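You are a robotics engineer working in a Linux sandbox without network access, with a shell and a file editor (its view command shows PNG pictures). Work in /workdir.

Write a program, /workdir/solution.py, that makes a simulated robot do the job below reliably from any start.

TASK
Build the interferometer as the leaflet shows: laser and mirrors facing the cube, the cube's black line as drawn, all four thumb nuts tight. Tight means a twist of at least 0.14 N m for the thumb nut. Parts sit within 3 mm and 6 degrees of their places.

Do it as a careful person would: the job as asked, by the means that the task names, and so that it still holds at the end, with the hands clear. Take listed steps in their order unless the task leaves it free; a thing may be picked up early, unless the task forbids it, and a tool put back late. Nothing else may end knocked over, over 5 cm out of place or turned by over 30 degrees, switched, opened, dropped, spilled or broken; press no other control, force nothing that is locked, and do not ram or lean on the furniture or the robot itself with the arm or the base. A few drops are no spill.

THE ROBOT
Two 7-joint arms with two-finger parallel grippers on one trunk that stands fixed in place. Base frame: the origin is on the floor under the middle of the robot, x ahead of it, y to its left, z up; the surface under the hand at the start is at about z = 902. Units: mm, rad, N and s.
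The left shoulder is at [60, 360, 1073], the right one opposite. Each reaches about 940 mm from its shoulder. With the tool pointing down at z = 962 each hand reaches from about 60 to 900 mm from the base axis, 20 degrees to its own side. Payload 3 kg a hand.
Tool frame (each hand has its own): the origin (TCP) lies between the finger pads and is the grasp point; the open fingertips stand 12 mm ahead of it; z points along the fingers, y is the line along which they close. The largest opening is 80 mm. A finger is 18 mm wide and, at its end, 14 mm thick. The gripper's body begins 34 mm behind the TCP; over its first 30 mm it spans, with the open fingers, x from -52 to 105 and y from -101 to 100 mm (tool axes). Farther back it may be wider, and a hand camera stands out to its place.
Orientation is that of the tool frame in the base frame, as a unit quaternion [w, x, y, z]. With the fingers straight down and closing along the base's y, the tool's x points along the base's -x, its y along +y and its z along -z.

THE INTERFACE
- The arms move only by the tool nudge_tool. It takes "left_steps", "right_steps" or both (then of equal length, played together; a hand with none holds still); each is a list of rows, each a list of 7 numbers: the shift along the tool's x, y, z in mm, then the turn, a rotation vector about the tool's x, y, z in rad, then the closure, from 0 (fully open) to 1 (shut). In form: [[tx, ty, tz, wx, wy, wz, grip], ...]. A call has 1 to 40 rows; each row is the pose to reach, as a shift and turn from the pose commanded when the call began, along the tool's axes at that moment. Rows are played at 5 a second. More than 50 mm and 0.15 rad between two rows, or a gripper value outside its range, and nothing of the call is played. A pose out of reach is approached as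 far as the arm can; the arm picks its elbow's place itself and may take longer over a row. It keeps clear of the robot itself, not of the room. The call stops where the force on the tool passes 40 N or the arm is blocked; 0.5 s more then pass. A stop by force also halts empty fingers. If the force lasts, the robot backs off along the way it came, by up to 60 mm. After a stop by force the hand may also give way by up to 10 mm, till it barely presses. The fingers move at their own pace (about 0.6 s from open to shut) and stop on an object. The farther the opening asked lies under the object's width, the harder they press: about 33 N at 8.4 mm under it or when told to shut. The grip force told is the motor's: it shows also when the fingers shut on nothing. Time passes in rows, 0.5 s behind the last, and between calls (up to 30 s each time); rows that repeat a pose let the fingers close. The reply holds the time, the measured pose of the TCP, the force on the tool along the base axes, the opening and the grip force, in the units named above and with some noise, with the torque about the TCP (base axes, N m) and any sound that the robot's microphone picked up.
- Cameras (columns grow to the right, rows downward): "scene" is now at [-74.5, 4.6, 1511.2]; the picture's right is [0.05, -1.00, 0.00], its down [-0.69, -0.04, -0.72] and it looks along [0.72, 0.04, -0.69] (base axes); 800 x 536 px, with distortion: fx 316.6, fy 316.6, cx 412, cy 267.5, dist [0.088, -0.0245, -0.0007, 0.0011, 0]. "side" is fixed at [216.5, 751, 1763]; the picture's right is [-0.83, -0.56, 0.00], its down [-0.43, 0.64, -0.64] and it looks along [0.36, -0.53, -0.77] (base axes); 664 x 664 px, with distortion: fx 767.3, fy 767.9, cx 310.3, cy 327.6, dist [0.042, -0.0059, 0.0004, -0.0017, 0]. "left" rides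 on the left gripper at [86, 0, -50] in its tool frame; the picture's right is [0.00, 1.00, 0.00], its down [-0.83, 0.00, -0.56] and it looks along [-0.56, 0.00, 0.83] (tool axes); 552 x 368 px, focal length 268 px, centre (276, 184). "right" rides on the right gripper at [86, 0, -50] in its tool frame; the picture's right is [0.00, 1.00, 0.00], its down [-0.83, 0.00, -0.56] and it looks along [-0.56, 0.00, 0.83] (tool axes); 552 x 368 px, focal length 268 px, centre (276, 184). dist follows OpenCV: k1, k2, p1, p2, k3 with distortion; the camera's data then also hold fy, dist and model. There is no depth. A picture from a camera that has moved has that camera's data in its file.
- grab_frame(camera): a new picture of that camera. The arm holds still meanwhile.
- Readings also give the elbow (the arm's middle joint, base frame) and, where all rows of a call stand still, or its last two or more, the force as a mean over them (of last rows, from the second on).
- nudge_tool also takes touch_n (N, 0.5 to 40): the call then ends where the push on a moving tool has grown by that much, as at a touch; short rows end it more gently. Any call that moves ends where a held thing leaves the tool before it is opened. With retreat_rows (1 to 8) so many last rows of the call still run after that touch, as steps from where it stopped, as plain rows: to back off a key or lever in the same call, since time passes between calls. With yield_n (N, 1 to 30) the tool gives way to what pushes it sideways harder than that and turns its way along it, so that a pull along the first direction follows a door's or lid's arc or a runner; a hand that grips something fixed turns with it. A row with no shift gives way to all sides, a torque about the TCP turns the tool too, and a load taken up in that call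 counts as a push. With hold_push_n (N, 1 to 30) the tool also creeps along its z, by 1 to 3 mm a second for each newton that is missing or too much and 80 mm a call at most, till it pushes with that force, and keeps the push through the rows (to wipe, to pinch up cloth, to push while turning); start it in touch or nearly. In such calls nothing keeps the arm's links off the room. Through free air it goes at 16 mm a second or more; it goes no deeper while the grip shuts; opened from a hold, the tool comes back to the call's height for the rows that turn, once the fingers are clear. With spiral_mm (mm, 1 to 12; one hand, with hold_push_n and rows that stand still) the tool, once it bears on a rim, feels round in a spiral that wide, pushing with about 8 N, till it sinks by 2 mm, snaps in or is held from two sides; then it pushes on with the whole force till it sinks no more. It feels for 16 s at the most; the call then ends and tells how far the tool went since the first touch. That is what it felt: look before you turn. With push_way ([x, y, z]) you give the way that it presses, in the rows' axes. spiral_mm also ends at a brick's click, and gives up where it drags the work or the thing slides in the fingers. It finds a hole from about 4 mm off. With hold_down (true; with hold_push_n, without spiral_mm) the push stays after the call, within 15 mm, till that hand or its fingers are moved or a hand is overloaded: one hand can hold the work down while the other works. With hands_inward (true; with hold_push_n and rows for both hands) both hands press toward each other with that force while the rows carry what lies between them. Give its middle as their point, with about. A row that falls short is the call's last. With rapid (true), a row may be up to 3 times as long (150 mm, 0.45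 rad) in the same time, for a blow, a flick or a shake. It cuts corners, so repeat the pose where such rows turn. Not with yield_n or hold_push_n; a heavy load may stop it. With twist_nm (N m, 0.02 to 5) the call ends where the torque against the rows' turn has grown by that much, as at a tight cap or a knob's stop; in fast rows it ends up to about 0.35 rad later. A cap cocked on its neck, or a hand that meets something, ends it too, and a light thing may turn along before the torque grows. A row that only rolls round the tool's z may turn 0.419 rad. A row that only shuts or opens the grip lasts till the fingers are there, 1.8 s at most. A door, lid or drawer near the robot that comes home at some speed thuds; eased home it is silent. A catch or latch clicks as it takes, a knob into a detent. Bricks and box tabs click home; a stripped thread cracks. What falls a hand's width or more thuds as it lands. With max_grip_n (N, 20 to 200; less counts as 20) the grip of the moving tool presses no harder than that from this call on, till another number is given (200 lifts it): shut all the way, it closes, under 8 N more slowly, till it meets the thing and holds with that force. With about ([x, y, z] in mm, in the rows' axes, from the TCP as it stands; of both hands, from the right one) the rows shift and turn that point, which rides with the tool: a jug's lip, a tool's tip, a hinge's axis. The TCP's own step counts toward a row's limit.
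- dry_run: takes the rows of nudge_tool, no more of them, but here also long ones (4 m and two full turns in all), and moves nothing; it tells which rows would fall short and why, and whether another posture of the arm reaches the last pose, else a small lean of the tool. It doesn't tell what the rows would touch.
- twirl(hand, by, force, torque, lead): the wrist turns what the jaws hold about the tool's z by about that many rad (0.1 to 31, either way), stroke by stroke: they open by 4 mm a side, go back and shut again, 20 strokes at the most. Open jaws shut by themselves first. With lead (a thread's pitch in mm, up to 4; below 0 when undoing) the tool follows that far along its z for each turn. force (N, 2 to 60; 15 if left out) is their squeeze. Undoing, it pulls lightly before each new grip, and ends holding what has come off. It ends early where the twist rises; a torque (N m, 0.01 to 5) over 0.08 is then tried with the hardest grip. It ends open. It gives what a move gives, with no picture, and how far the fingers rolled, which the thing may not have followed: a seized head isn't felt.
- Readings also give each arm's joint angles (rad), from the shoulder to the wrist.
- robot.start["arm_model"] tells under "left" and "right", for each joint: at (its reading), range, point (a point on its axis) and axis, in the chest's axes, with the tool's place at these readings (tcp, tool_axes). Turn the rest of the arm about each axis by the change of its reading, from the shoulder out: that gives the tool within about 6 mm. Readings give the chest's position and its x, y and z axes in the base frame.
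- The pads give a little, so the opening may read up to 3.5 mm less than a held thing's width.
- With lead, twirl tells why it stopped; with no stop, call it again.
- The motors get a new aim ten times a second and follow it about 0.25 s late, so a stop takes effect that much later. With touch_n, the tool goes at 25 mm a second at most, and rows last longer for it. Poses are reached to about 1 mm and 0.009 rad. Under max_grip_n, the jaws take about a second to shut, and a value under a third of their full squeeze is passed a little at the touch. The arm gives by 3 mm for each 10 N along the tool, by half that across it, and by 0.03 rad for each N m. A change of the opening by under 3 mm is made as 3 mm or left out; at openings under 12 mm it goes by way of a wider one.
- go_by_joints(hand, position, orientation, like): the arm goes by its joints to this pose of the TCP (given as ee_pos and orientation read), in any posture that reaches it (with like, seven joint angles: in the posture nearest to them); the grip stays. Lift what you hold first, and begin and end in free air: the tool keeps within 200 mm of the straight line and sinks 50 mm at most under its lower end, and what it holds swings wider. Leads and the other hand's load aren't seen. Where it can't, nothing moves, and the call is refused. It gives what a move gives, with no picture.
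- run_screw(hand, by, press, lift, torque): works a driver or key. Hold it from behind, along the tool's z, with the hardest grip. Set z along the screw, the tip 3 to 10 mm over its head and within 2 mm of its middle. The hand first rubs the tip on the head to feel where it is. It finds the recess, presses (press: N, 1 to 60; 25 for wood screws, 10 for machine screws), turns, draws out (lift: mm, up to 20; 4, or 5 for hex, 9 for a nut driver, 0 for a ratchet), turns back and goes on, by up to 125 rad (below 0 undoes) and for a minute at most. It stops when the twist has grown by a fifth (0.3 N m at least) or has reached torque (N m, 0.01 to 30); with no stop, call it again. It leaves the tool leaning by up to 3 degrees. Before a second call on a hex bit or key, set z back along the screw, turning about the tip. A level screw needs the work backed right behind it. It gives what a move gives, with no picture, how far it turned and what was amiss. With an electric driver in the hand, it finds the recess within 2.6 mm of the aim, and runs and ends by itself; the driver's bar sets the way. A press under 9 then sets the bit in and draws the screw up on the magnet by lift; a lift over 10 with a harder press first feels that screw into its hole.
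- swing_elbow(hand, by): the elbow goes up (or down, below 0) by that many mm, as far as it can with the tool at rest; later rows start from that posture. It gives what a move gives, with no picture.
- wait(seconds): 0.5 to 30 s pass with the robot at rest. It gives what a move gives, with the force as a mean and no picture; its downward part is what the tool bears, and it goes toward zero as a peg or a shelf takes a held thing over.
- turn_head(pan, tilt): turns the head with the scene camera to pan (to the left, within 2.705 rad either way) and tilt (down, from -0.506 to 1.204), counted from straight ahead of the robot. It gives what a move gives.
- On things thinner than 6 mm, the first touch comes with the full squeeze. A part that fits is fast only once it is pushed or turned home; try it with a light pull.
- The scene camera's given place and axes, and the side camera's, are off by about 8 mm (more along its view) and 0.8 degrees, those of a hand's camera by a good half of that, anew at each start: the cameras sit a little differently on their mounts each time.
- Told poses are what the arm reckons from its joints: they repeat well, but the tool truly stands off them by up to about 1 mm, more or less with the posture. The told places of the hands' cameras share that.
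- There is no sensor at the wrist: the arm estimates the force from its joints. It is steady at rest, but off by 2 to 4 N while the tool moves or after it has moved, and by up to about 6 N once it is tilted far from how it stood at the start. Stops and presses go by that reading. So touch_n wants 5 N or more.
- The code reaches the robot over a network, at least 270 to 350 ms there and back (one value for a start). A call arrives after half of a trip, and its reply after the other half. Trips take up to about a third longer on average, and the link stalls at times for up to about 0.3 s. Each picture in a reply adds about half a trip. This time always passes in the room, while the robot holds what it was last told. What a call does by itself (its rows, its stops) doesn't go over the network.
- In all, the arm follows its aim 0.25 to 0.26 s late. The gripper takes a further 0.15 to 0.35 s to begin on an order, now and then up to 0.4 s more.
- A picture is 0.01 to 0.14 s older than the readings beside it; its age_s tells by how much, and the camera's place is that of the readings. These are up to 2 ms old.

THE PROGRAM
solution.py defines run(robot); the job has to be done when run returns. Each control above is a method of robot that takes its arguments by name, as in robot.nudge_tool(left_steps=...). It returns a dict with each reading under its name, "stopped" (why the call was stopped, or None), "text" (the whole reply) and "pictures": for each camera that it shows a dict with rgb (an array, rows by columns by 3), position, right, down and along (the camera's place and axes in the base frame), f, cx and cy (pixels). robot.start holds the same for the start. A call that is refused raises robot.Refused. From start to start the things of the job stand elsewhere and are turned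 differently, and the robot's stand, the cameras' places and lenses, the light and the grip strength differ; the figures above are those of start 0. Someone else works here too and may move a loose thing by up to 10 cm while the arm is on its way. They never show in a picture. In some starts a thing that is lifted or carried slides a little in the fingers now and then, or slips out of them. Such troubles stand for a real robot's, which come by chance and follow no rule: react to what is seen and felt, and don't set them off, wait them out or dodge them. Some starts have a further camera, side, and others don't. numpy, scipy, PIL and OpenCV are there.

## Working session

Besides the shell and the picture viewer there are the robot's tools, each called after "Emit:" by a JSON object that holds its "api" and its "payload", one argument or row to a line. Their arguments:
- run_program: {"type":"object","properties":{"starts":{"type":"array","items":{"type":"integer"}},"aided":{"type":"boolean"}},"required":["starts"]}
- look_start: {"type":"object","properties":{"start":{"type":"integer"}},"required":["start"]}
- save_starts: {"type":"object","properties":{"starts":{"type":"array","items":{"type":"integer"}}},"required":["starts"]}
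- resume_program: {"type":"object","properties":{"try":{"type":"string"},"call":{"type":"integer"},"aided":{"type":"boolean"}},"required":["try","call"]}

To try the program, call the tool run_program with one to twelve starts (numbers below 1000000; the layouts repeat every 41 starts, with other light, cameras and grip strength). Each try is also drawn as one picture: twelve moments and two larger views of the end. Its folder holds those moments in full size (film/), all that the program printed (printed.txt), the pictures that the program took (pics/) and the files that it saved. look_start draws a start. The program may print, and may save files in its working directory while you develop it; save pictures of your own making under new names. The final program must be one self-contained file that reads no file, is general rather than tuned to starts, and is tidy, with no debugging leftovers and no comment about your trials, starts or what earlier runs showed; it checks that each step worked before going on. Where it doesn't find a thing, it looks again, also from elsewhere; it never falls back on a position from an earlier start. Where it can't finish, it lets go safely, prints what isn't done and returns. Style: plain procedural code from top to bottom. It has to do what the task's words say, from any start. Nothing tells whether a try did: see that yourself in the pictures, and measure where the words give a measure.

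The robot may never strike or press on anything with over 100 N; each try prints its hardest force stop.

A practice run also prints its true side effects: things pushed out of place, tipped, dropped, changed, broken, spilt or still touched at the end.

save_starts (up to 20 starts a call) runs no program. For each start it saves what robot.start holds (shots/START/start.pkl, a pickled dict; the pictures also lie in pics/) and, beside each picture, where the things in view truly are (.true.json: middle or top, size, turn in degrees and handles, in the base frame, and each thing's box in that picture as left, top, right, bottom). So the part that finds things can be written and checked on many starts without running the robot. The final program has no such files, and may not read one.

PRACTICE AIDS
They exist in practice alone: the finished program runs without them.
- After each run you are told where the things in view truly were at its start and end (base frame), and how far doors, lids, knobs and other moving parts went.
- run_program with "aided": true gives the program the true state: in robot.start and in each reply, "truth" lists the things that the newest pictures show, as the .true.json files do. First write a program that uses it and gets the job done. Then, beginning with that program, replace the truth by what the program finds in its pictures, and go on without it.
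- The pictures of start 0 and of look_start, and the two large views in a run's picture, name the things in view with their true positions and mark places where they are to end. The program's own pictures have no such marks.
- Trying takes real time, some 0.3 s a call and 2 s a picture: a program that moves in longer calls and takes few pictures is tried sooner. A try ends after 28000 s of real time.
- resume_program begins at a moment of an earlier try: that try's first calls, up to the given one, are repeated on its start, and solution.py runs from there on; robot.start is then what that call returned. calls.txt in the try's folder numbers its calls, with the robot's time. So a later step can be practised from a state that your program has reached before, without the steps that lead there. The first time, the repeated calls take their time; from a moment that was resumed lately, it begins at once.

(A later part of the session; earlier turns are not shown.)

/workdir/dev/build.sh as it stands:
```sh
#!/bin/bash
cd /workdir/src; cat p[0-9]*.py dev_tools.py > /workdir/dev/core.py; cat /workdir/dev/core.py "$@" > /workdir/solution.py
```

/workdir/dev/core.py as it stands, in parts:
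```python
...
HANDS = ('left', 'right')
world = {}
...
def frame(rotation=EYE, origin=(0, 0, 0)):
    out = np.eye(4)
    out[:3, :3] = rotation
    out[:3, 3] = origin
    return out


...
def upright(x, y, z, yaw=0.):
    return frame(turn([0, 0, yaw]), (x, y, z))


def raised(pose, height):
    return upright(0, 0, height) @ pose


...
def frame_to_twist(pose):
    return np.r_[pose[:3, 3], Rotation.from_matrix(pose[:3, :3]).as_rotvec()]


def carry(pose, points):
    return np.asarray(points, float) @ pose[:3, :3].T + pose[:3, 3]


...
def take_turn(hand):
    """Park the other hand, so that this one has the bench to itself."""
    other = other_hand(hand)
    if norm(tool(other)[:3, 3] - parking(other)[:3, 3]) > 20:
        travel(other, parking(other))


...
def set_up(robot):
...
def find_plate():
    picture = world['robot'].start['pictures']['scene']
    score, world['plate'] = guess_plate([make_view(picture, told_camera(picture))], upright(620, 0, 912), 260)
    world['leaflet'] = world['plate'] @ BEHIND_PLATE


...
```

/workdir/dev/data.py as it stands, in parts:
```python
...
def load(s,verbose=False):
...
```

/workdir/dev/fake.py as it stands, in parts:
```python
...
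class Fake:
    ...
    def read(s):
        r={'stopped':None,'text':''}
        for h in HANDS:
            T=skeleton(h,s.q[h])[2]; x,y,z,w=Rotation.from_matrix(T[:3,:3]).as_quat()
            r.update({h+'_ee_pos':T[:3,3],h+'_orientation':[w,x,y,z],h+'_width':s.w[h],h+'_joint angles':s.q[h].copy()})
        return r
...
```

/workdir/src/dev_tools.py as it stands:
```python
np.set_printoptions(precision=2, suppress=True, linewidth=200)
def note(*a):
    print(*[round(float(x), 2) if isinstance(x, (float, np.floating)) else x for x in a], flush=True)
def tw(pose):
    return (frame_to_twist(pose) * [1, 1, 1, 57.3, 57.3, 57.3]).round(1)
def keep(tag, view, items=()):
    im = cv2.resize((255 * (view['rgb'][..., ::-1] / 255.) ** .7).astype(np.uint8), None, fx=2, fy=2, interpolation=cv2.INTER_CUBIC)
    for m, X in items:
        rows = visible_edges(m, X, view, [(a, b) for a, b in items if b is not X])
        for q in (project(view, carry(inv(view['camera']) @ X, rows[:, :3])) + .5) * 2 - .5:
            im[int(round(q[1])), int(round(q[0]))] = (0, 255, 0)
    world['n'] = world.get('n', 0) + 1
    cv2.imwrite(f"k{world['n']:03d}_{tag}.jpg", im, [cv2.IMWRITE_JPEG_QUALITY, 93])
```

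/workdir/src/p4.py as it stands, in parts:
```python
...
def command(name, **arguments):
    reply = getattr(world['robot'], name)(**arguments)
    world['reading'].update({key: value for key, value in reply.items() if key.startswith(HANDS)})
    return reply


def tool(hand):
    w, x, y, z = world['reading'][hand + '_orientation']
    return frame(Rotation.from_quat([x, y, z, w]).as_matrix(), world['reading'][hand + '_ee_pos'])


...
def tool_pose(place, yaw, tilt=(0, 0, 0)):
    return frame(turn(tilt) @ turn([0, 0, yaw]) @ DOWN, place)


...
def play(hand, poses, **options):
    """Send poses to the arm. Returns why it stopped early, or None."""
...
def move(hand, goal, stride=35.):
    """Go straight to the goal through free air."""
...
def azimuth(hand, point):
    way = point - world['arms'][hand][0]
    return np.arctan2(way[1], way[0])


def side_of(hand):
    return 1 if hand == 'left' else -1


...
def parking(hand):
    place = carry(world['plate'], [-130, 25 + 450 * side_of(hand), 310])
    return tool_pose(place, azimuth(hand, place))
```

View /workdir/v/a.png

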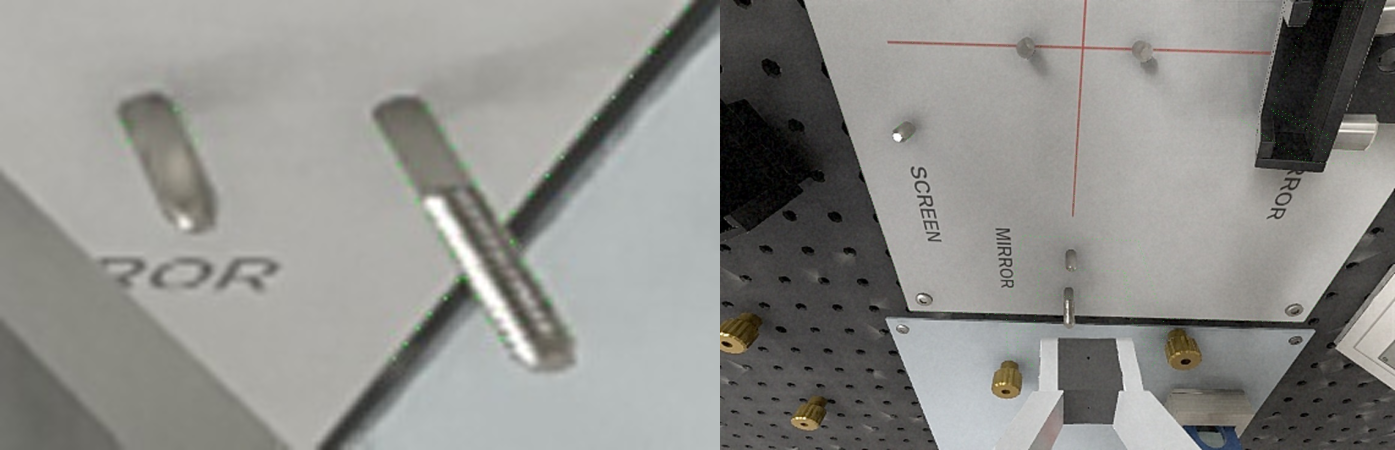

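View /workdir/v/b.png

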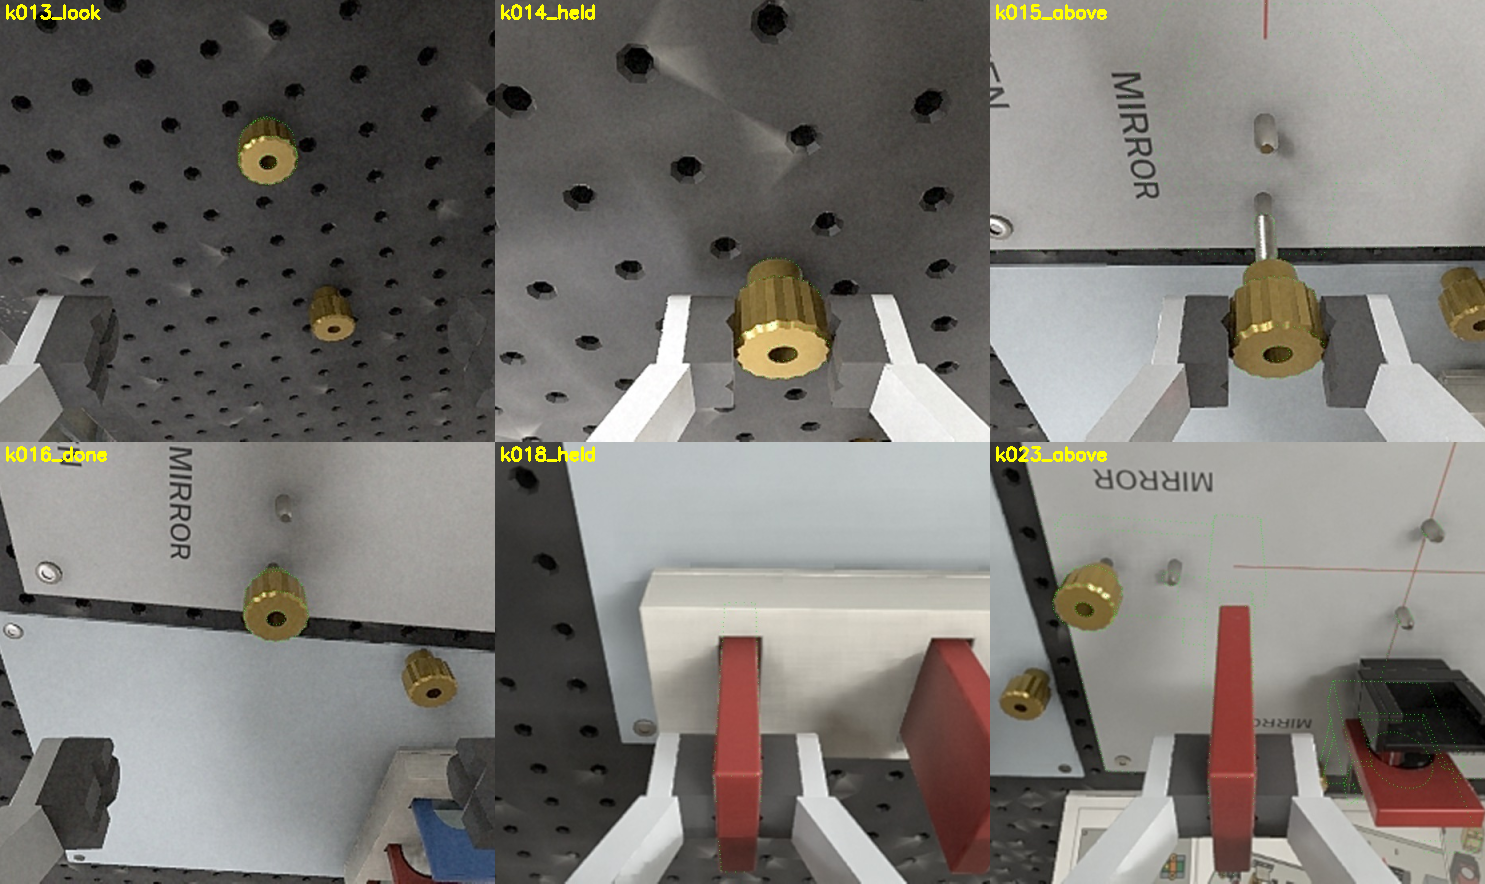

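```bash
cd /workdir; cat > src/tail_exp.py <<'EOF'
def run(robot):
    set_up(robot); find_plate()
    for hand in HANDS: move(hand, parking(hand))
    rng=np.random.default_rng(1); R={}
    for hand in HANDS:
        take_turn(hand)
        for k in range(10):
            p=carry(world['plate'],[rng.uniform(-80,120),rng.uniform(-130,150),130]); g=tool_pose(p,azimuth(hand,p)+rng.uniform(-1.5,1.5))
            for mode in 'AB':
                move(hand,upright(*rng.uniform(-30,30,2),25)@g); move(hand,raised(g,4))
                E=[]
                def err(G): E.append(np.r_[(tool(hand)-G)[:3,3],frame_to_twist(frame(tool(hand)[:3,:3]@G[:3,:3].T))[3:]*1000])
                for i in range(3):
                    if mode=='A': play(hand,[raised(g,6),raised(g,6),raised(g,3),g])
                    else: play(hand,[raised(g,10),raised(g,10),raised(g,5),g],touch_n=10)
                    err(g)
                play(hand,[raised(g,-2),raised(g,-4)],touch_n=10); err(raised(g,-4))
                play(hand,[raised(g,-9),raised(g,-14)],touch_n=10); err(raised(g,-14))
                R.setdefault(mode,[]).append(E)
    for m,E in R.items():
        E=np.array(E); print(m,'rms\n',np.sqrt((E**2).mean(0)),'\nchange',np.sqrt((np.diff(E,axis=1)**2).mean(0))[2:])
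        print(E[:6,:,:2].reshape(6,-1))
EOF
dev/build.sh tail_exp.py
```

```text
(no output)
```

Emit:
{"api": "run_program", "payload": {
  "starts": [0]
}}

```text
start 0: the program crashed; ended at 121 s after 74 calls; force stops 0; side effects: none; picture: runs/012_start0/film.png
truly, at the start (base frame, mm): cell mount middle [403.0, -149.0, 922.0], turned -177.0 degrees; cell mount middle [541.0, -441.0, 924.0], turned -156.0 degrees; mirror cell middle [705.0, -363.0, 933.0], turned -89.0 degrees; mirror cell middle [707.0, -418.0, 933.0], turned -89.0 degrees; lens cell middle [704.0, -308.0, 933.0], turned -89.0 degrees; lens holder middle [372.0, 424.0, 922.0], turned -154.0 degrees; prism table middle [380.0, 207.0, 916.0], turned -71.0 degrees; splitter cube middle [409.0, 90.0, 913.0], turned -68.0 degrees; viewing screen middle [626.0, 445.0, 936.0], turned 63.0 degrees; laser riser middle [748.0, 455.0, 917.0], turned 99.0 degrees; laser head middle [640.0, 316.0, 916.0], turned 67.0 degrees; clamp bridge middle [549.0, 236.0, 920.0], turned 154.0 degrees; thumb nut middle [363.0, -213.0, 910.0], turned 71.0 degrees; thumb nut middle [543.0, -258.0, 912.0], turned -81.0 degrees; thumb nut middle [663.0, -215.0, 912.0], turned -99.0 degrees; thumb nut middle [369.0, -322.0, 910.0], turned 7.0 degrees
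truly, at the end (base frame, mm): cell mount middle [403.0, -149.0, 922.0], turned -177.0 degrees; cell mount middle [541.0, -441.0, 924.0], turned -156.0 degrees; mirror cell middle [705.0, -363.0, 933.0], turned -89.0 degrees; mirror cell middle [707.0, -418.0, 933.0], turned -89.0 degrees; lens cell middle [704.0, -308.0, 933.0], turned -89.0 degrees; lens holder middle [372.0, 424.0, 922.0], turned -154.0 degrees; prism table middle [380.0, 207.0, 916.0], turned -71.0 degrees; splitter cube middle [409.0, 90.0, 913.0], turned -68.0 degrees; viewing screen middle [626.0, 445.0, 936.0], turned 63.0 degrees; laser riser middle [748.0, 455.0, 917.0], turned 99.0 degrees; laser head middle [640.0, 316.0, 916.0], turned 67.0 degrees; clamp bridge middle [549.0, 236.0, 920.0], turned 154.0 degrees; thumb nut middle [363.0, -213.0, 910.0], turned 71.0 degrees; thumb nut middle [543.0, -258.0, 912.0], turned -81.0 degrees; thumb nut middle [663.0, -215.0, 912.0], turned -99.0 degrees; thumb nut middle [369.0, -322.0, 910.0], turned 7.0 degrees
Traceback (most recent call last):
  File "solution.py", line 1337, in run
    move(hand,upright(*rng.uniform(-30,30,2),25)@g); move(hand,raised(g,4))
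    ~~~~^^^^^^^^^^^^^^^^^^^^^^^^^^^^^^^^^^^^^^^^^^^
  File "solution.py", line 626, in move
    raise RuntimeError(f'the {hand} hand did not arrive ({stopped})')
RuntimeError: the left hand did not arrive (None)
```

```bash
cd /workdir; python - <<'EOF'
s=open('src/tail_exp.py').read()
s=s.replace("rng.uniform(-130,150),130]","side_of(hand)*rng.uniform(-20,150),130]").replace("rng.uniform(-1.5,1.5))","rng.uniform(-1.3,1.3))")
open('src/tail_exp.py','w').write(s)
EOF
dev/build.sh tail_exp.py
```

```text
(no output)
```

Emit:
{"api": "run_program", "payload": {
  "starts": [0]
}}

```text
start 0: the program ran to its end; ended at 439 s after 283 calls; force stops 0; side effects: none; picture: runs/013_start0/film.png
truly, at the start (base frame, mm): cell mount middle [403.0, -149.0, 922.0], turned -177.0 degrees; cell mount middle [541.0, -441.0, 924.0], turned -156.0 degrees; mirror cell middle [705.0, -363.0, 933.0], turned -89.0 degrees; mirror cell middle [707.0, -418.0, 933.0], turned -89.0 degrees; lens cell middle [704.0, -308.0, 933.0], turned -89.0 degrees; lens holder middle [372.0, 424.0, 922.0], turned -154.0 degrees; prism table middle [380.0, 207.0, 916.0], turned -71.0 degrees; splitter cube middle [409.0, 90.0, 913.0], turned -68.0 degrees; viewing screen middle [626.0, 445.0, 936.0], turned 63.0 degrees; laser riser middle [748.0, 455.0, 917.0], turned 99.0 degrees; laser head middle [640.0, 316.0, 916.0], turned 67.0 degrees; clamp bridge middle [549.0, 236.0, 920.0], turned 154.0 degrees; thumb nut middle [363.0, -213.0, 910.0], turned 71.0 degrees; thumb nut middle [543.0, -258.0, 912.0], turned -81.0 degrees; thumb nut middle [663.0, -215.0, 912.0], turned -99.0 degrees; thumb nut middle [369.0, -322.0, 910.0], turned 7.0 degrees
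truly, at the end (base frame, mm): cell mount middle [403.0, -149.0, 922.0], turned -177.0 degrees; cell mount middle [541.0, -441.0, 924.0], turned -156.0 degrees; mirror cell middle [705.0, -363.0, 933.0], turned -89.0 degrees; mirror cell middle [707.0, -418.0, 933.0], turned -89.0 degrees; lens cell middle [704.0, -308.0, 933.0], turned -89.0 degrees; lens holder middle [372.0, 424.0, 922.0], turned -154.0 degrees; prism table middle [380.0, 207.0, 916.0], turned -71.0 degrees; splitter cube middle [409.0, 90.0, 913.0], turned -68.0 degrees; viewing screen middle [626.0, 445.0, 936.0], turned 63.0 degrees; laser riser middle [748.0, 455.0, 917.0], turned 99.0 degrees; laser head middle [640.0, 316.0, 916.0], turned 67.0 degrees; clamp bridge middle [549.0, 236.0, 920.0], turned 154.0 degrees; thumb nut middle [363.0, -213.0, 910.0], turned 71.0 degrees; thumb nut middle [543.0, -258.0, 912.0], turned -81.0 degrees; thumb nut middle [663.0, -215.0, 912.0], turned -99.0 degrees; thumb nut middle [369.0, -322.0, 910.0], turned 7.0 degrees
A rms
 [[0.4  0.36 0.39 3.29 3.25 4.07]
 [0.38 0.39 0.29 3.71 3.95 3.35]
 [0.33 0.38 0.37 3.57 2.33 3.79]
 [0.44 0.32 0.34 4.18 3.3  3.2 ]
 [0.46 0.37 0.39 3.13 3.58 4.34]] 
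change [[0.68 0.58 0.61 5.59 4.35 5.66]
 [0.8  0.62 0.63 6.49 6.   6.43]]
[[-0.06  0.52  0.24 -0.58 -0.46  0.42  0.24  0.42  0.54 -0.38]
 [-0.34 -0.13  0.26  0.37  0.16 -0.23 -0.64 -0.13  0.36  0.07]
 [ 0.26 -0.39 -0.14 -0.29 -0.54  0.31  0.36 -0.09 -0.44  0.21]
 [-0.08 -0.18  0.02 -0.18 -0.18  0.12 -0.08 -0.08  0.22  0.92]
 [-0.13  0.21 -0.13  0.41 -0.23 -0.79 -0.43  0.21  0.57  0.01]
 [ 0.64 -0.43 -0.06 -0.13 -0.26 -0.03  0.34 -0.33 -0.26  0.27]]
B rms
 [[0.42 0.57 0.49 3.42 2.81 3.67]
 [0.29 0.39 0.36 2.84 3.71 3.18]
 [0.33 0.37 0.42 2.71 3.01 3.78]
 [0.29 0.31 0.38 4.19 4.11 2.6 ]
 [0.3  0.41 0.52 4.43 3.58 3.43]] 
change [[0.56 0.57 0.67 5.38 6.22 5.45]
 [0.42 0.58 0.79 6.64 7.03 4.81]]
[[ 0.74 -0.18 -0.16  0.52 -0.06 -0.18  0.24  0.02  0.24 -0.08]
 [-0.04  0.67  0.26 -0.23 -0.04 -0.13  0.06 -0.43 -0.04  0.87]
 [-0.04  0.11 -0.34  0.41  0.26 -0.19 -0.04 -0.29 -0.04  0.31]
 [ 0.32  0.22  0.22  0.22  0.02  0.22  0.02 -0.18  0.22 -0.28]
 [ 0.47  0.01 -0.13 -0.49 -0.43  0.41  0.57 -0.09  0.17  0.31]
 [-0.26 -1.13 -0.36  0.17  0.24  0.57 -0.26 -0.83  0.34  0.27]]
```

```bash
cd /workdir; for r in 005 006 007; do echo == $r; head -c 2500 runs/${r}_start0/printed.txt; done; tail -32 runs/007_start0/solution.py | cut -c1-200
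```

```text
== 005
move right [ 400 -480 1200] err [-0.4  0.3 -0.1] [ 0.002 -0.004  0.002] F [1.3, 1.5, -0.4] w 80.0 None [] t 1.7
move left [ 571.3  167.5 1216.7] err [-0.2 -0.1  0.1] [0. 0. 0.] F [-1.0, -0.3, 0.7] w 80.0 None [] t 2.8
move left [ 518.2    0.  1108.7] err [-0.   0.  -0.4] [ 0.004 -0.002  0.   ] F [0.0, 0.3, -0.8] w 80.0 None [] t 4.6
move left [ 518.2    0.  1108.7] err [-0.1 -0.1  0.6] [0. 0. 0.] F [-0.4, 0.9, -1.4] w 80.0 None [] t 5.8
move left [ 5.1810e+02 -1.0000e-01  1.1093e+03] err [0.  0.1 0. ] [0. 0. 0.] F [-0.4, 0.8, -1.3] w 80.0 None [] t 7.3
move left [ 635.9    0.  1082.2] err [-7.1  0.5  1.2] [ 0.0005 -0.0324  0.0019] F [-0.4, -0.7, -0.8] w 80.0 None [] t 9.4
move left [ 635.9    0.  1082.2] err [-6.7  0.4  0.9] [-0.0019 -0.0324  0.0005] F [-0.6, -0.7, -0.8] w 80.0 None [] t 10.7
move left [6.2920e+02 4.0000e-01 1.0831e+03] err [-0.2 -0.1  0. ] [0. 0. 0.] F [-0.6, -1.0, -0.6] w 80.0 None [] t 12.2
move left [ 595.1   12.7 1104.8] err [ 0.7  0.5 -0.8] [ 0.0026  0.003  -0.0066] F [-0.8, -0.5, -0.6] w 80.0 None [] t 14.9
move left [ 595.1   12.7 1104.8] err [-0.7 -0.9  1.1] [-0.007   0.0009  0.0049] F [-1.6, -0.3, -0.7] w 80.0 None [] t 16.1
move left [ 594.4   11.8 1105.9] err [ 0.   0.  -0.1] [0. 0. 0.] F [-1.6, -0.4, -0.6] w 80.0 None [] t 17.6
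move left [ 594.4   11.8 1105.9] err [-0.5  0.4 -0.1] [ 0.002 -0.004  0.004] F [0.0, -0.9, 1.3] w 80.0 None [] t 20.3
move left [ 595.1  -12.7 1104.8] err [ 0.4 -0.   0.2] [0.0044 0.0022 0.0007] F [1.7, -0.4, -0.5] w 80.0 None [] t 23.0
move left [ 595.1  -12.7 1104.8] err [ 0.3 -0.2 -0.1] [-0.006   0.0023 -0.0021] F [0.4, -0.3, 0.1] w 80.0 None [] t 24.2
move left [ 595.4  -12.9 1104.7] err [0.1 0.  0. ] [0. 0. 0.] F [0.3, -0.3, 0.2] w 80.0 None [] t 25.7
move left [ 609.5   80.  1028.3] err [-0.2  0.6  0.4] [-0.0006  0.001  -0.004 ] F [-0.3, -0.7, 0.1] w 80.0 None [] t 28.3
move left [ 609.5   80.  1028.3] err [-0.4 -0.4 -0.4] [0.0023 0.001  0.0017] F [-0.2, -0.6, 0.1] w 80.0 None [] t 29.5
move left [ 609.1   79.6 1027.9] err [0. 0. 0.] [-0.002  -0.      0.0003] F [-0.2, -0.7, 0.0] w 80.0 None [] t 31.0
move left [ 609.5 -100.  1028.3] err [0.6 0.4 0. ] [0.0043 0.001  0.0014] F [-0.1, -0.5, -0.2] w 80.0 None [] t 32.6
move left [ 609.5 -100.  1028.3] err [ 0.7 -0.6  0. ] [0.0023 0.001  0.0017] F [-0.9, 0.3, 0.9] w 80.0 None [] t 33.9
move left [ 610.2 -100.6 1028.3] err [0.  0.  0.1] [-0.002  -0.      0.0003] F [-0.9, 0.3, 0.8] w 80.0 None [] t 35.4
move left [ 634.2    0.  1025.8] err [ 0.1 -1.  -0.== 006
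move left [ 500  150 1130] err [ 0.4  0.  -0.2] [ 0.    -0.002  0.   ] F [-0.2, 0.1, 0.8] w 80.0 None [] t 1.3
move right [ 500 -150 1200] err [ 0.1  0.  -0.1] [ 0.0008 -0.003   0.001 ] F [-0.2, 0.3, 1.2] w 80.0 None [] t 4.6
move right [ 470.   -20.3 1203.7] err [-0.2 -0.1  0.4] [-0.0053  0.0044  0.0007] F [-2.1, 0.1, -1.4] w 80.0 None [] t 6.4
move left [ 470  150 1130] err [ 0.2 -0.1  0.1] [-0.0014 -0.0014 -0.0014] F [1.0, -0.9, -0.3] w 32.3 None [] t 10.1
move left [ 470  150 1130] err [ 0.   0.1 -0.1] [ 0.0008 -0.0019  0.0023] F [-0.5, -0.2, 0.0] w 32.3 None [] t 14.9
move left [ 470  150 1130] err [ 0.1 -0.1  0.2] [ 0.0028 -0.      0.    ] F [-0.4, -0.2, -0.1] w 80.0 None [] t 17.0
move left [ 470  150 1130] err [-0.1 -0.1  0.1] [-3.149e-01 -1.000e-04  3.200e-03] F [-0.8, 0.6, -2.0] w 80.0 None [] t 19.5
move left [ 500  150 1050] err [-0.8  0.2 -0.4] [-0.004 -0.002 -0.008] F [-1.1, -0.9, 0.8] w 80.0 None [] t 23.4
raw [0, 0, 0, 0, 0, 0, 0] 1 -> [-0.1  0.1  0.1] [-2. -0. -4.] [-0.9, -0.5, 0.7] [-0.01, -0.11, 0.01] 80.0 0.0 24.4 None
raw [0, 0, 0, 0, 0, 0, 0] 1 -> [0. 0. 0.] [0. 0. 0.] [-0.9, -0.5, 0.7] [-0.02, -0.11, 0.01] 80.0 0.1 25.4 None
raw [0, 0, 0, 0, 0, 0, 0] 1 -> [0. 0. 0.] [0. 0. 0.] [-0.9, -0.5, 0.7] [-0.01, -0.11, 0.01] 80.0 0.1 26.5 None
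raw [0, 0, 0, 0, 0, 0, 0] 1 -> [0. 0. 0.] [0. 0. 0.] [-0.9, -0.5, 0.6] [-0.01, -0.11, 0.01] 80.0 0.0 27.5 None
raw [0.2, 0, 0, 0, 0, 0, 0] 1 -> [0. 0. 0.] [0. 0. 0.] [-0.9, -0.5, 0.7] [-0.01, -0.11, 0.02] 80.0 0.1 28.6 None
raw [0.2, 0, 0, 0, 0, 0, 0] 1 -> [0. 0. 0.] [0. 0. 0.] [-0.9, -0.6, 0.6] [-0.01, -0.1, 0.01] 80.0 0.0 29.6 None
raw [0.2, 0, 0, 0, 0, 0, 0] 1 -> [0. 0. 0.] [0. 0. 0.] [-0.9, -0.5, 0.6] [-0.01, -0.1, 0.02] 80.0 0.0 30.6 None
raw [0.2, 0, 0, 0, 0, 0, 0] 1 -> [ 1. -0. -0.] [0. 0. 0.] [-0.4, -1.4, 0.8] [0.15, -0.07, -0.04] 80.0 0.1 31.6 None
raw [-0.2, 0, 0, 0, 0, 0, 0] 1 -> [-0.  -0.  -0.1] [0. 0. 0.] [-0.4, -1.5, 0.8] [0.16, -0.08, -0.04] 80.0 0.0 32.6 None
raw [-0.2, 0, 0, 0, 0, 0, 0] 1 -> [-1.  -0.2 -0.1] [0. 0. 0.] [-0.2, -0.6, 0.9] [0.02, 0.02, -0.04] 80.0 0.1 33.7 None
raw [-0.2, 0, 0, 0, 0, 0, 0] 1 -> [ 0.1 -0.   0.1] [0. 0. 0.] [-0.2, -0.7, 0.9] [0.02, 0.02, -0.04] 80.0 0.2 34.7 None
raw [-0.2, 0, 0, 0, 0, 0, 0] 1 -> [0. 0. 0.] [0. 0. 0.] [-0.2, -0.6, 0.9] [0.03, 0.02, -0.04] 80.0 0.1 35.8 None
raw [0.5, 0, 0, 0, 0, 0, 0] 1 -> [0. 0. 0.] [0. 0. 0.] [-0.2, -0.7, 1.0] [0.03, 0.02, -0.04] 80.0 0.0 36.8 None
raw [0.5, 0, 0, 0, 0, 0, 0] 1 -> [0.9 0.1 0.1] [0. 0. 0.] [0.0, -0.2, 0.7] [== 007
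move left [ 600  100 1050] err [-0.5 -0.4  0.2] [-0.0039 -0.001  -0.0028] F [-1.2, -0.5, 0.7] w 80.0 None [] t 1.8
def run(robot):
    init(robot)
    h = 'left'
    move('left', [600, 100, 1050], down(0.5))
    p0, R0 = pose(h)
    cum = np.zeros(6); L = []
    def raw(tag, *ds, **kw):
        r = robot.nudge_tool(left_steps=[[float(v) for v in d] + [0] for d in ds], **kw); S['r'] = r
        cum[:] += ds[-1]
        p1, R1 = pose(h)
        L.append((tag, cum.copy(), np.r_[R0.T @ (p1 - p0), Rot.from_matrix(R0.T @ R1).as_rotvec()], r['left_joint angles'], r['left_ft_force']))
    e = np.eye(6)
    for k in range(25): raw('x+', .2 * e[0])
    for k in range(25): raw('x-', -.2 * e[0])
    rng = np.random.default_rng(0)
    for k in range(12):
        d = np.r_[rng.uniform(-4, 4, 3), 0, 0, 0]
        raw('outback', d, 0 * d)
    for k in range(12):
        d = np.r_[0, 0, -4, 0, 0, 0]
        raw('updown', d, 0 * d)
    for k in range(12):
        d = np.r_[rng.uniform(-4, 4, 3), 0, 0, 0]
        raw('slowback', d, d / 2, d / 4, d / 8, d / 16, 0 * d, 0 * d)
    for k in range(12):
        raw('dither', *[np.r_[np.array([np.cos(j * 2.4), np.sin(j * 2.4), np.cos(j * 1.7)]) * 1.5 * (1 - j / 11), 0, 0, 0] for j in range(12)])
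    for k in range(12): raw('rz', .002 * e[5])
    for k in range(10):
        d = np.r_[0, 0, 0, rng.uniform(-.04, .04, 3)]
        raw('rotback', d, 0 * d)
    for k in range(10): raw('descend', *[e[2] * (j + 1) for j in range(4)], touch_n=8)
    pickle.dump(L, open('log.pkl', 'wb'))
```

```bash
cd /workdir; python - <<'EOF'
import pickle,numpy as np
np.set_printoptions(precision=2,suppress=True,linewidth=200)
L=pickle.load(open('runs/007_start0/log.pkl','rb'))
for tag in ('x+','outback','updown','slowback','dither','descend'):
    E=np.array([l[2]-l[1] for l in L if l[0]==tag])
    print(tag); print(E[:14,:3].T); print((E[:14,3:].T*1000).round(0))
EOF
```

```text
x+
[[-0.47 -0.67 -0.87 -1.07 -1.27 -0.58 -0.78 -1.03 -1.23 -1.43  0.04 -0.21 -0.41 -0.61]
 [ 0.08  0.08  0.08  0.08  0.08  0.33  0.33  0.42  0.42  0.42 -0.15 -0.06 -0.06 -0.06]
 [ 0.2   0.2   0.2   0.2   0.2   0.2   0.1   0.1   0.1   0.1   0.4   0.3   0.3   0.3 ]]
[[-2. -2. -2. -2. -2. -2. -2. -2. -2. -2. -2. -2. -2. -2.]
 [-0. -0. -0. -0. -0. -0. -0. -0. -0. -0. -0. -0. -0. -0.]
 [-2. -2. -2. -2. -2. -2. -2. -2. -2. -2. -2. -2. -2. -2.]]
outback
[[-0.63 -0.77 -0.85 -0.41 -0.7  -0.63 -0.31 -0.81 -0.64 -0.93 -0.75 -0.71]
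 [ 0.11  0.15 -0.12  0.12 -0.38  0.11 -0.05  0.02  0.34 -0.17 -0.29 -0.16]
 [ 0.2   0.2   0.2  -0.1   0.6  -0.2   0.2   0.1  -0.1  -0.2  -0.3  -0.1 ]]
[[-2. -2. -2. -2. -2. -2. -2. -2. -2. -2. -2. -2.]
 [-0. -0. -0. -0. -0. -1. -0. -0. -0. -0. -0. -0.]
 [-2. -2. -2. -2. -2. -4. -2. -2. -2. -2. -2. -2.]]
updown
[[-0.62 -0.71 -0.75 -0.7  -0.7  -0.75 -0.75 -0.7  -0.62 -0.62 -0.66 -0.86]
 [-0.11 -0.16 -0.29 -0.38 -0.38 -0.29 -0.29 -0.38 -0.33 -0.33 -0.47  0.33]
 [ 0.3   0.4   0.    0.1   0.2  -0.2  -0.3  -0.2   0.5   0.4   0.4   0.1 ]]
[[-2. -2. -2. -2. -2. -2. -2. -2. -2. -2. -2. -2.]
 [-0. -0. -0. -0. -0. -0. -0. -0. -0. -0. -0. -1.]
 [-2. -2. -2. -2. -2. -2. -2. -2. -2. -2. -2. -4.]]
slowback
[[-0.64 -0.69 -0.73 -0.18 -0.93 -0.8  -1.06 -0.93 -1.07 -0.76 -0.75 -0.68]
 [ 0.34  0.43  0.29 -0.1  -0.16 -0.21 -0.35 -0.16 -0.13 -0.07 -0.29  0.2 ]
 [ 0.6   0.8  -0.3  -0.1   0.3  -0.1   0.3   0.4  -0.4   0.4   0.1   0.2 ]]
[[-2. -2. -2. -2. -2. -2. -2. -2. -2. -2. -2. -2.]
 [-0. -0. -0. -0. -0. -0. -0. -0. -0. -0. -0. -0.]
 [-2. -2. -2. -2. -2. -2. -2. -2. -2. -2. -2. -2.]]
dither
[[-0.89 -0.98 -0.99 -0.72 -0.72 -1.03 -0.58 -0.51 -0.46 -0.89 -0.85 -0.72]
 [-0.03 -0.08  0.15  0.07  0.07  0.01  0.03  0.52  0.43 -0.25  0.11  0.06]
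 [ 0.5   0.6   0.4   0.4   0.4  -0.1   0.3  -0.    0.2   0.5   0.1  -0.4 ]]
[[-2. -2. -2. -2. -2. -2. -2. -2. -2. -2. -2. -2.]
 [-0. -0. -0. -0. -0. -0. -0. -0. -0. -0. -0. -0.]
 [-2. -2. -2. -2. -2. -2. -2. -2. -2. -2. -2. -2.]]
descend
[[-0.87 -0.69 -0.91 -1.05 -0.87 -1.01 -1.02 -0.84 -0.88 -1.05]
 [ 0.35  0.46  0.24  0.3   0.19  0.24  0.25  0.14  0.02 -0.28]
 [ 0.2  -0.1  -0.1  -0.1   0.5   0.2  -0.1  -0.1   0.5   0.  ]]
[[-4. -4. -4. -4. -6. -4. -4. -4. -4. -4.]
 [-1. -1. -1. -1. -1. -1. -1. -1. -1. -1.]
 [-3. -3. -3. -3. -3. -3. -3. -3. -3. -3.]]
```

```bash
cd /workdir; cat > src/tail_exp.py <<'EOF'
def run(robot):
    set_up(robot); find_plate()
    for hand in HANDS: move(hand, parking(hand))
    hand='left'; rng=np.random.default_rng(0)
    def raw(*ds,**kw):
        T=tool(hand); R=T[:3,:3].T
        command('nudge_tool',left_steps=[[*(R@d[:3]),*(R@d[3:]),0.] for d in np.array(ds,float)],**kw)
        d=np.array(ds[-1]); return np.r_[(tool(hand)-T)[:3,3]-d[:3],(frame_to_twist(frame(tool(hand)[:3,:3]@R))[3:]-d[3:])*1000]
    for g in (tool_pose([600,50,1100],0.),tool_pose([550,100,1100],.8,(.5,-.3,0))):
        for tag,d,kw in (('pure',[0,0,-4,0,0,0],{}),('pure touch',[0,0,-4,0,0,0],dict(touch_n=10)),('lat .3',[.3,0,-4,0,0,0],{}),('lat .05',[.05,.05,-4,0,0,0],{}),('rot',[0,0,-4,.003,0,0],{}),('rot.5',[0,0,-4,.0005,0,0],{}),('x4',[4,0,0,0,0,0],{})):
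            move(hand,g)
            E=np.array([raw(d,**kw) for k in range(12)]); print(tag,np.sqrt((E**2).mean(0)),E[:,0],E[:,1])
EOF
dev/build.sh tail_exp.py
```

```text
(no output)
```

Emit:
{"api": "run_program", "payload": {
  "starts": [0]
}}

```text
start 0: the program ran to its end; ended at 201 s after 184 calls; force stops 0; side effects: none; picture: runs/014_start0/film.png
truly, at the start (base frame, mm): cell mount middle [403.0, -149.0, 922.0], turned -177.0 degrees; cell mount middle [541.0, -441.0, 924.0], turned -156.0 degrees; mirror cell middle [705.0, -363.0, 933.0], turned -89.0 degrees; mirror cell middle [707.0, -418.0, 933.0], turned -89.0 degrees; lens cell middle [704.0, -308.0, 933.0], turned -89.0 degrees; lens holder middle [372.0, 424.0, 922.0], turned -154.0 degrees; prism table middle [380.0, 207.0, 916.0], turned -71.0 degrees; splitter cube middle [409.0, 90.0, 913.0], turned -68.0 degrees; viewing screen middle [626.0, 445.0, 936.0], turned 63.0 degrees; laser riser middle [748.0, 455.0, 917.0], turned 99.0 degrees; laser head middle [640.0, 316.0, 916.0], turned 67.0 degrees; clamp bridge middle [549.0, 236.0, 920.0], turned 154.0 degrees; thumb nut middle [363.0, -213.0, 910.0], turned 71.0 degrees; thumb nut middle [543.0, -258.0, 912.0], turned -81.0 degrees; thumb nut middle [663.0, -215.0, 912.0], turned -99.0 degrees; thumb nut middle [369.0, -322.0, 910.0], turned 7.0 degrees
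truly, at the end (base frame, mm): cell mount middle [403.0, -149.0, 922.0], turned -177.0 degrees; cell mount middle [541.0, -441.0, 924.0], turned -156.0 degrees; mirror cell middle [705.0, -363.0, 933.0], turned -89.0 degrees; mirror cell middle [707.0, -418.0, 933.0], turned -89.0 degrees; lens cell middle [704.0, -308.0, 933.0], turned -89.0 degrees; lens holder middle [372.0, 424.0, 922.0], turned -154.0 degrees; prism table middle [380.0, 207.0, 916.0], turned -71.0 degrees; splitter cube middle [409.0, 90.0, 913.0], turned -68.0 degrees; viewing screen middle [626.0, 445.0, 936.0], turned 63.0 degrees; laser riser middle [748.0, 455.0, 917.0], turned 99.0 degrees; laser head middle [640.0, 316.0, 916.0], turned 67.0 degrees; clamp bridge middle [549.0, 236.0, 920.0], turned 154.0 degrees; thumb nut middle [363.0, -213.0, 910.0], turned 71.0 degrees; thumb nut middle [543.0, -258.0, 912.0], turned -81.0 degrees; thumb nut middle [663.0, -215.0, 912.0], turned -99.0 degrees; thumb nut middle [369.0, -322.0, 910.0], turned 7.0 degrees
pure [0.14 0.22 0.57 0.   0.82 0.  ] [-0.2  0.  -0.1  0.1 -0.1  0.1 -0.3  0.2  0.1 -0.1  0.  -0.1] [ 0.5  0.   0.   0.  -0.2  0.1  0.1 -0.2  0.1  0.4 -0.2 -0.1]
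pure touch [0.16 0.11 0.25 0.   0.   0.  ] [ 0.3  0.1 -0.1 -0.2  0.3 -0.1 -0.1  0.1 -0.1  0.   0.1  0.1] [ 0.1 -0.2 -0.1 -0.1  0.  -0.1  0.1  0.  -0.1  0.  -0.2  0. ]
lat .3 [0.39 0.43 0.36 0.   0.58 0.  ] [-0.4  0.3  0.4 -0.2 -0.1  0.7 -0.3 -0.2 -0.4 -0.2 -0.1  0.7] [-0.5  0.   0.1  0.1 -0.1  0.3 -0.1 -0.3  0.   1.1 -0.1 -0.7]
lat .05 [0.43 0.16 0.38 0.   0.   0.  ] [ 0.85  0.15 -0.25 -0.35  0.15  0.65 -0.35  0.05 -0.15  0.15  0.85 -0.05] [-0.15 -0.05 -0.35  0.15  0.05 -0.25 -0.05 -0.15 -0.05 -0.05 -0.05 -0.15]
rot [0.19 0.17 0.51 4.04 1.29 0.02] [-0.3 -0.1  0.1  0.1  0.3 -0.3  0.1 -0.1  0.3 -0.2  0.   0. ] [ 0.1  0.1  0.1  0.1 -0.2  0.2 -0.1  0.2  0.1  0.  -0.4  0.1]
rot.5 [0.16 0.44 0.36 2.22 0.58 0.  ] [ 0.  -0.2  0.  -0.2  0.2 -0.1 -0.2  0.   0.3 -0.2  0.1  0. ] [ 0.  -0.2  0.4 -0.2 -0.1  1.3 -0.3  0.2 -0.5  0.   0.   0. ]
x4 [0.56 0.36 0.76 0.   0.   0.82] [ 0.8 -0.8  0.7 -0.8  0.8 -0.7  0.2  0.  -0.2  0.3  0.3  0. ] [ 0.4  0.3 -0.1  0.2 -0.1  0.  -1.1  0.2  0.   0.1  0.1  0. ]
pure [0.23 0.23 0.37 0.98 1.5  1.  ] [ 0.  -0.1  0.4 -0.4  0.3 -0.2 -0.1 -0.1  0.2 -0.1  0.2 -0.3] [ 0.   0.2 -0.1 -0.1 -0.1  0.  -0.3  0.  -0.1  0.   0.   0.7]
pure touch [0.17 0.23 0.49 0.72 1.27 0.38] [-0.3 -0.1  0.1 -0.1  0.  -0.1  0.1  0.1 -0.4  0.   0.1  0.2] [ 0.3 -0.2 -0.2 -0.2  0.   0.1 -0.2  0.1  0.   0.   0.   0.6]
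lat .3 [0.54 0.33 0.39 1.37 0.94 1.55] [-0.5  0.9 -0.2 -0.4 -0.6  1.  -0.2 -0.5 -0.4  0.2  0.6 -0.1] [ 0.1 -0.1  0.  -0.1 -0.1  0.3 -0.3  1.  -0.2  0.  -0.2 -0.2]
lat .05 [0.33 0.29 0.57 1.16 0.7  0.32] [-0.35  0.25 -0.65  0.05  0.45 -0.25 -0.05 -0.25  0.55  0.05 -0.15  0.05] [ 0.15  0.75 -0.05 -0.15 -0.15 -0.45  0.15  0.25  0.15 -0.15  0.05 -0.15]
rot [0.26 0.34 0.34 4.09 0.69 0.84] [-0.4  0.  -0.2  0.4 -0.1 -0.3  0.  -0.2  0.4 -0.3  0.2 -0.1] [-0.2  0.5 -0.7 -0.1  0.2  0.6 -0.1 -0.2 -0.2  0.1 -0.3  0.1]
rot.5 [0.23 0.2  0.63 2.25 0.93 0.81] [-0.5  0.1  0.3  0.1  0.1 -0.3  0.1 -0.2  0.1  0.2 -0.2  0.2] [ 0.2 -0.2  0.2 -0.5 -0.1 -0.1  0.1  0.1 -0.2 -0.1  0.1  0.1]
x4 [0.24 0.24 0.45 0.21 0.51 0.1 ] [ 0.2  0.   0.1 -0.3  0.3  0.   0.1 -0.3 -0.4  0.2  0.4  0. ] [ 0.3  0.  -0.3  0.3 -0.2  0.2 -0.2  0.3  0.1 -0.2  0.4 -0.1]
```

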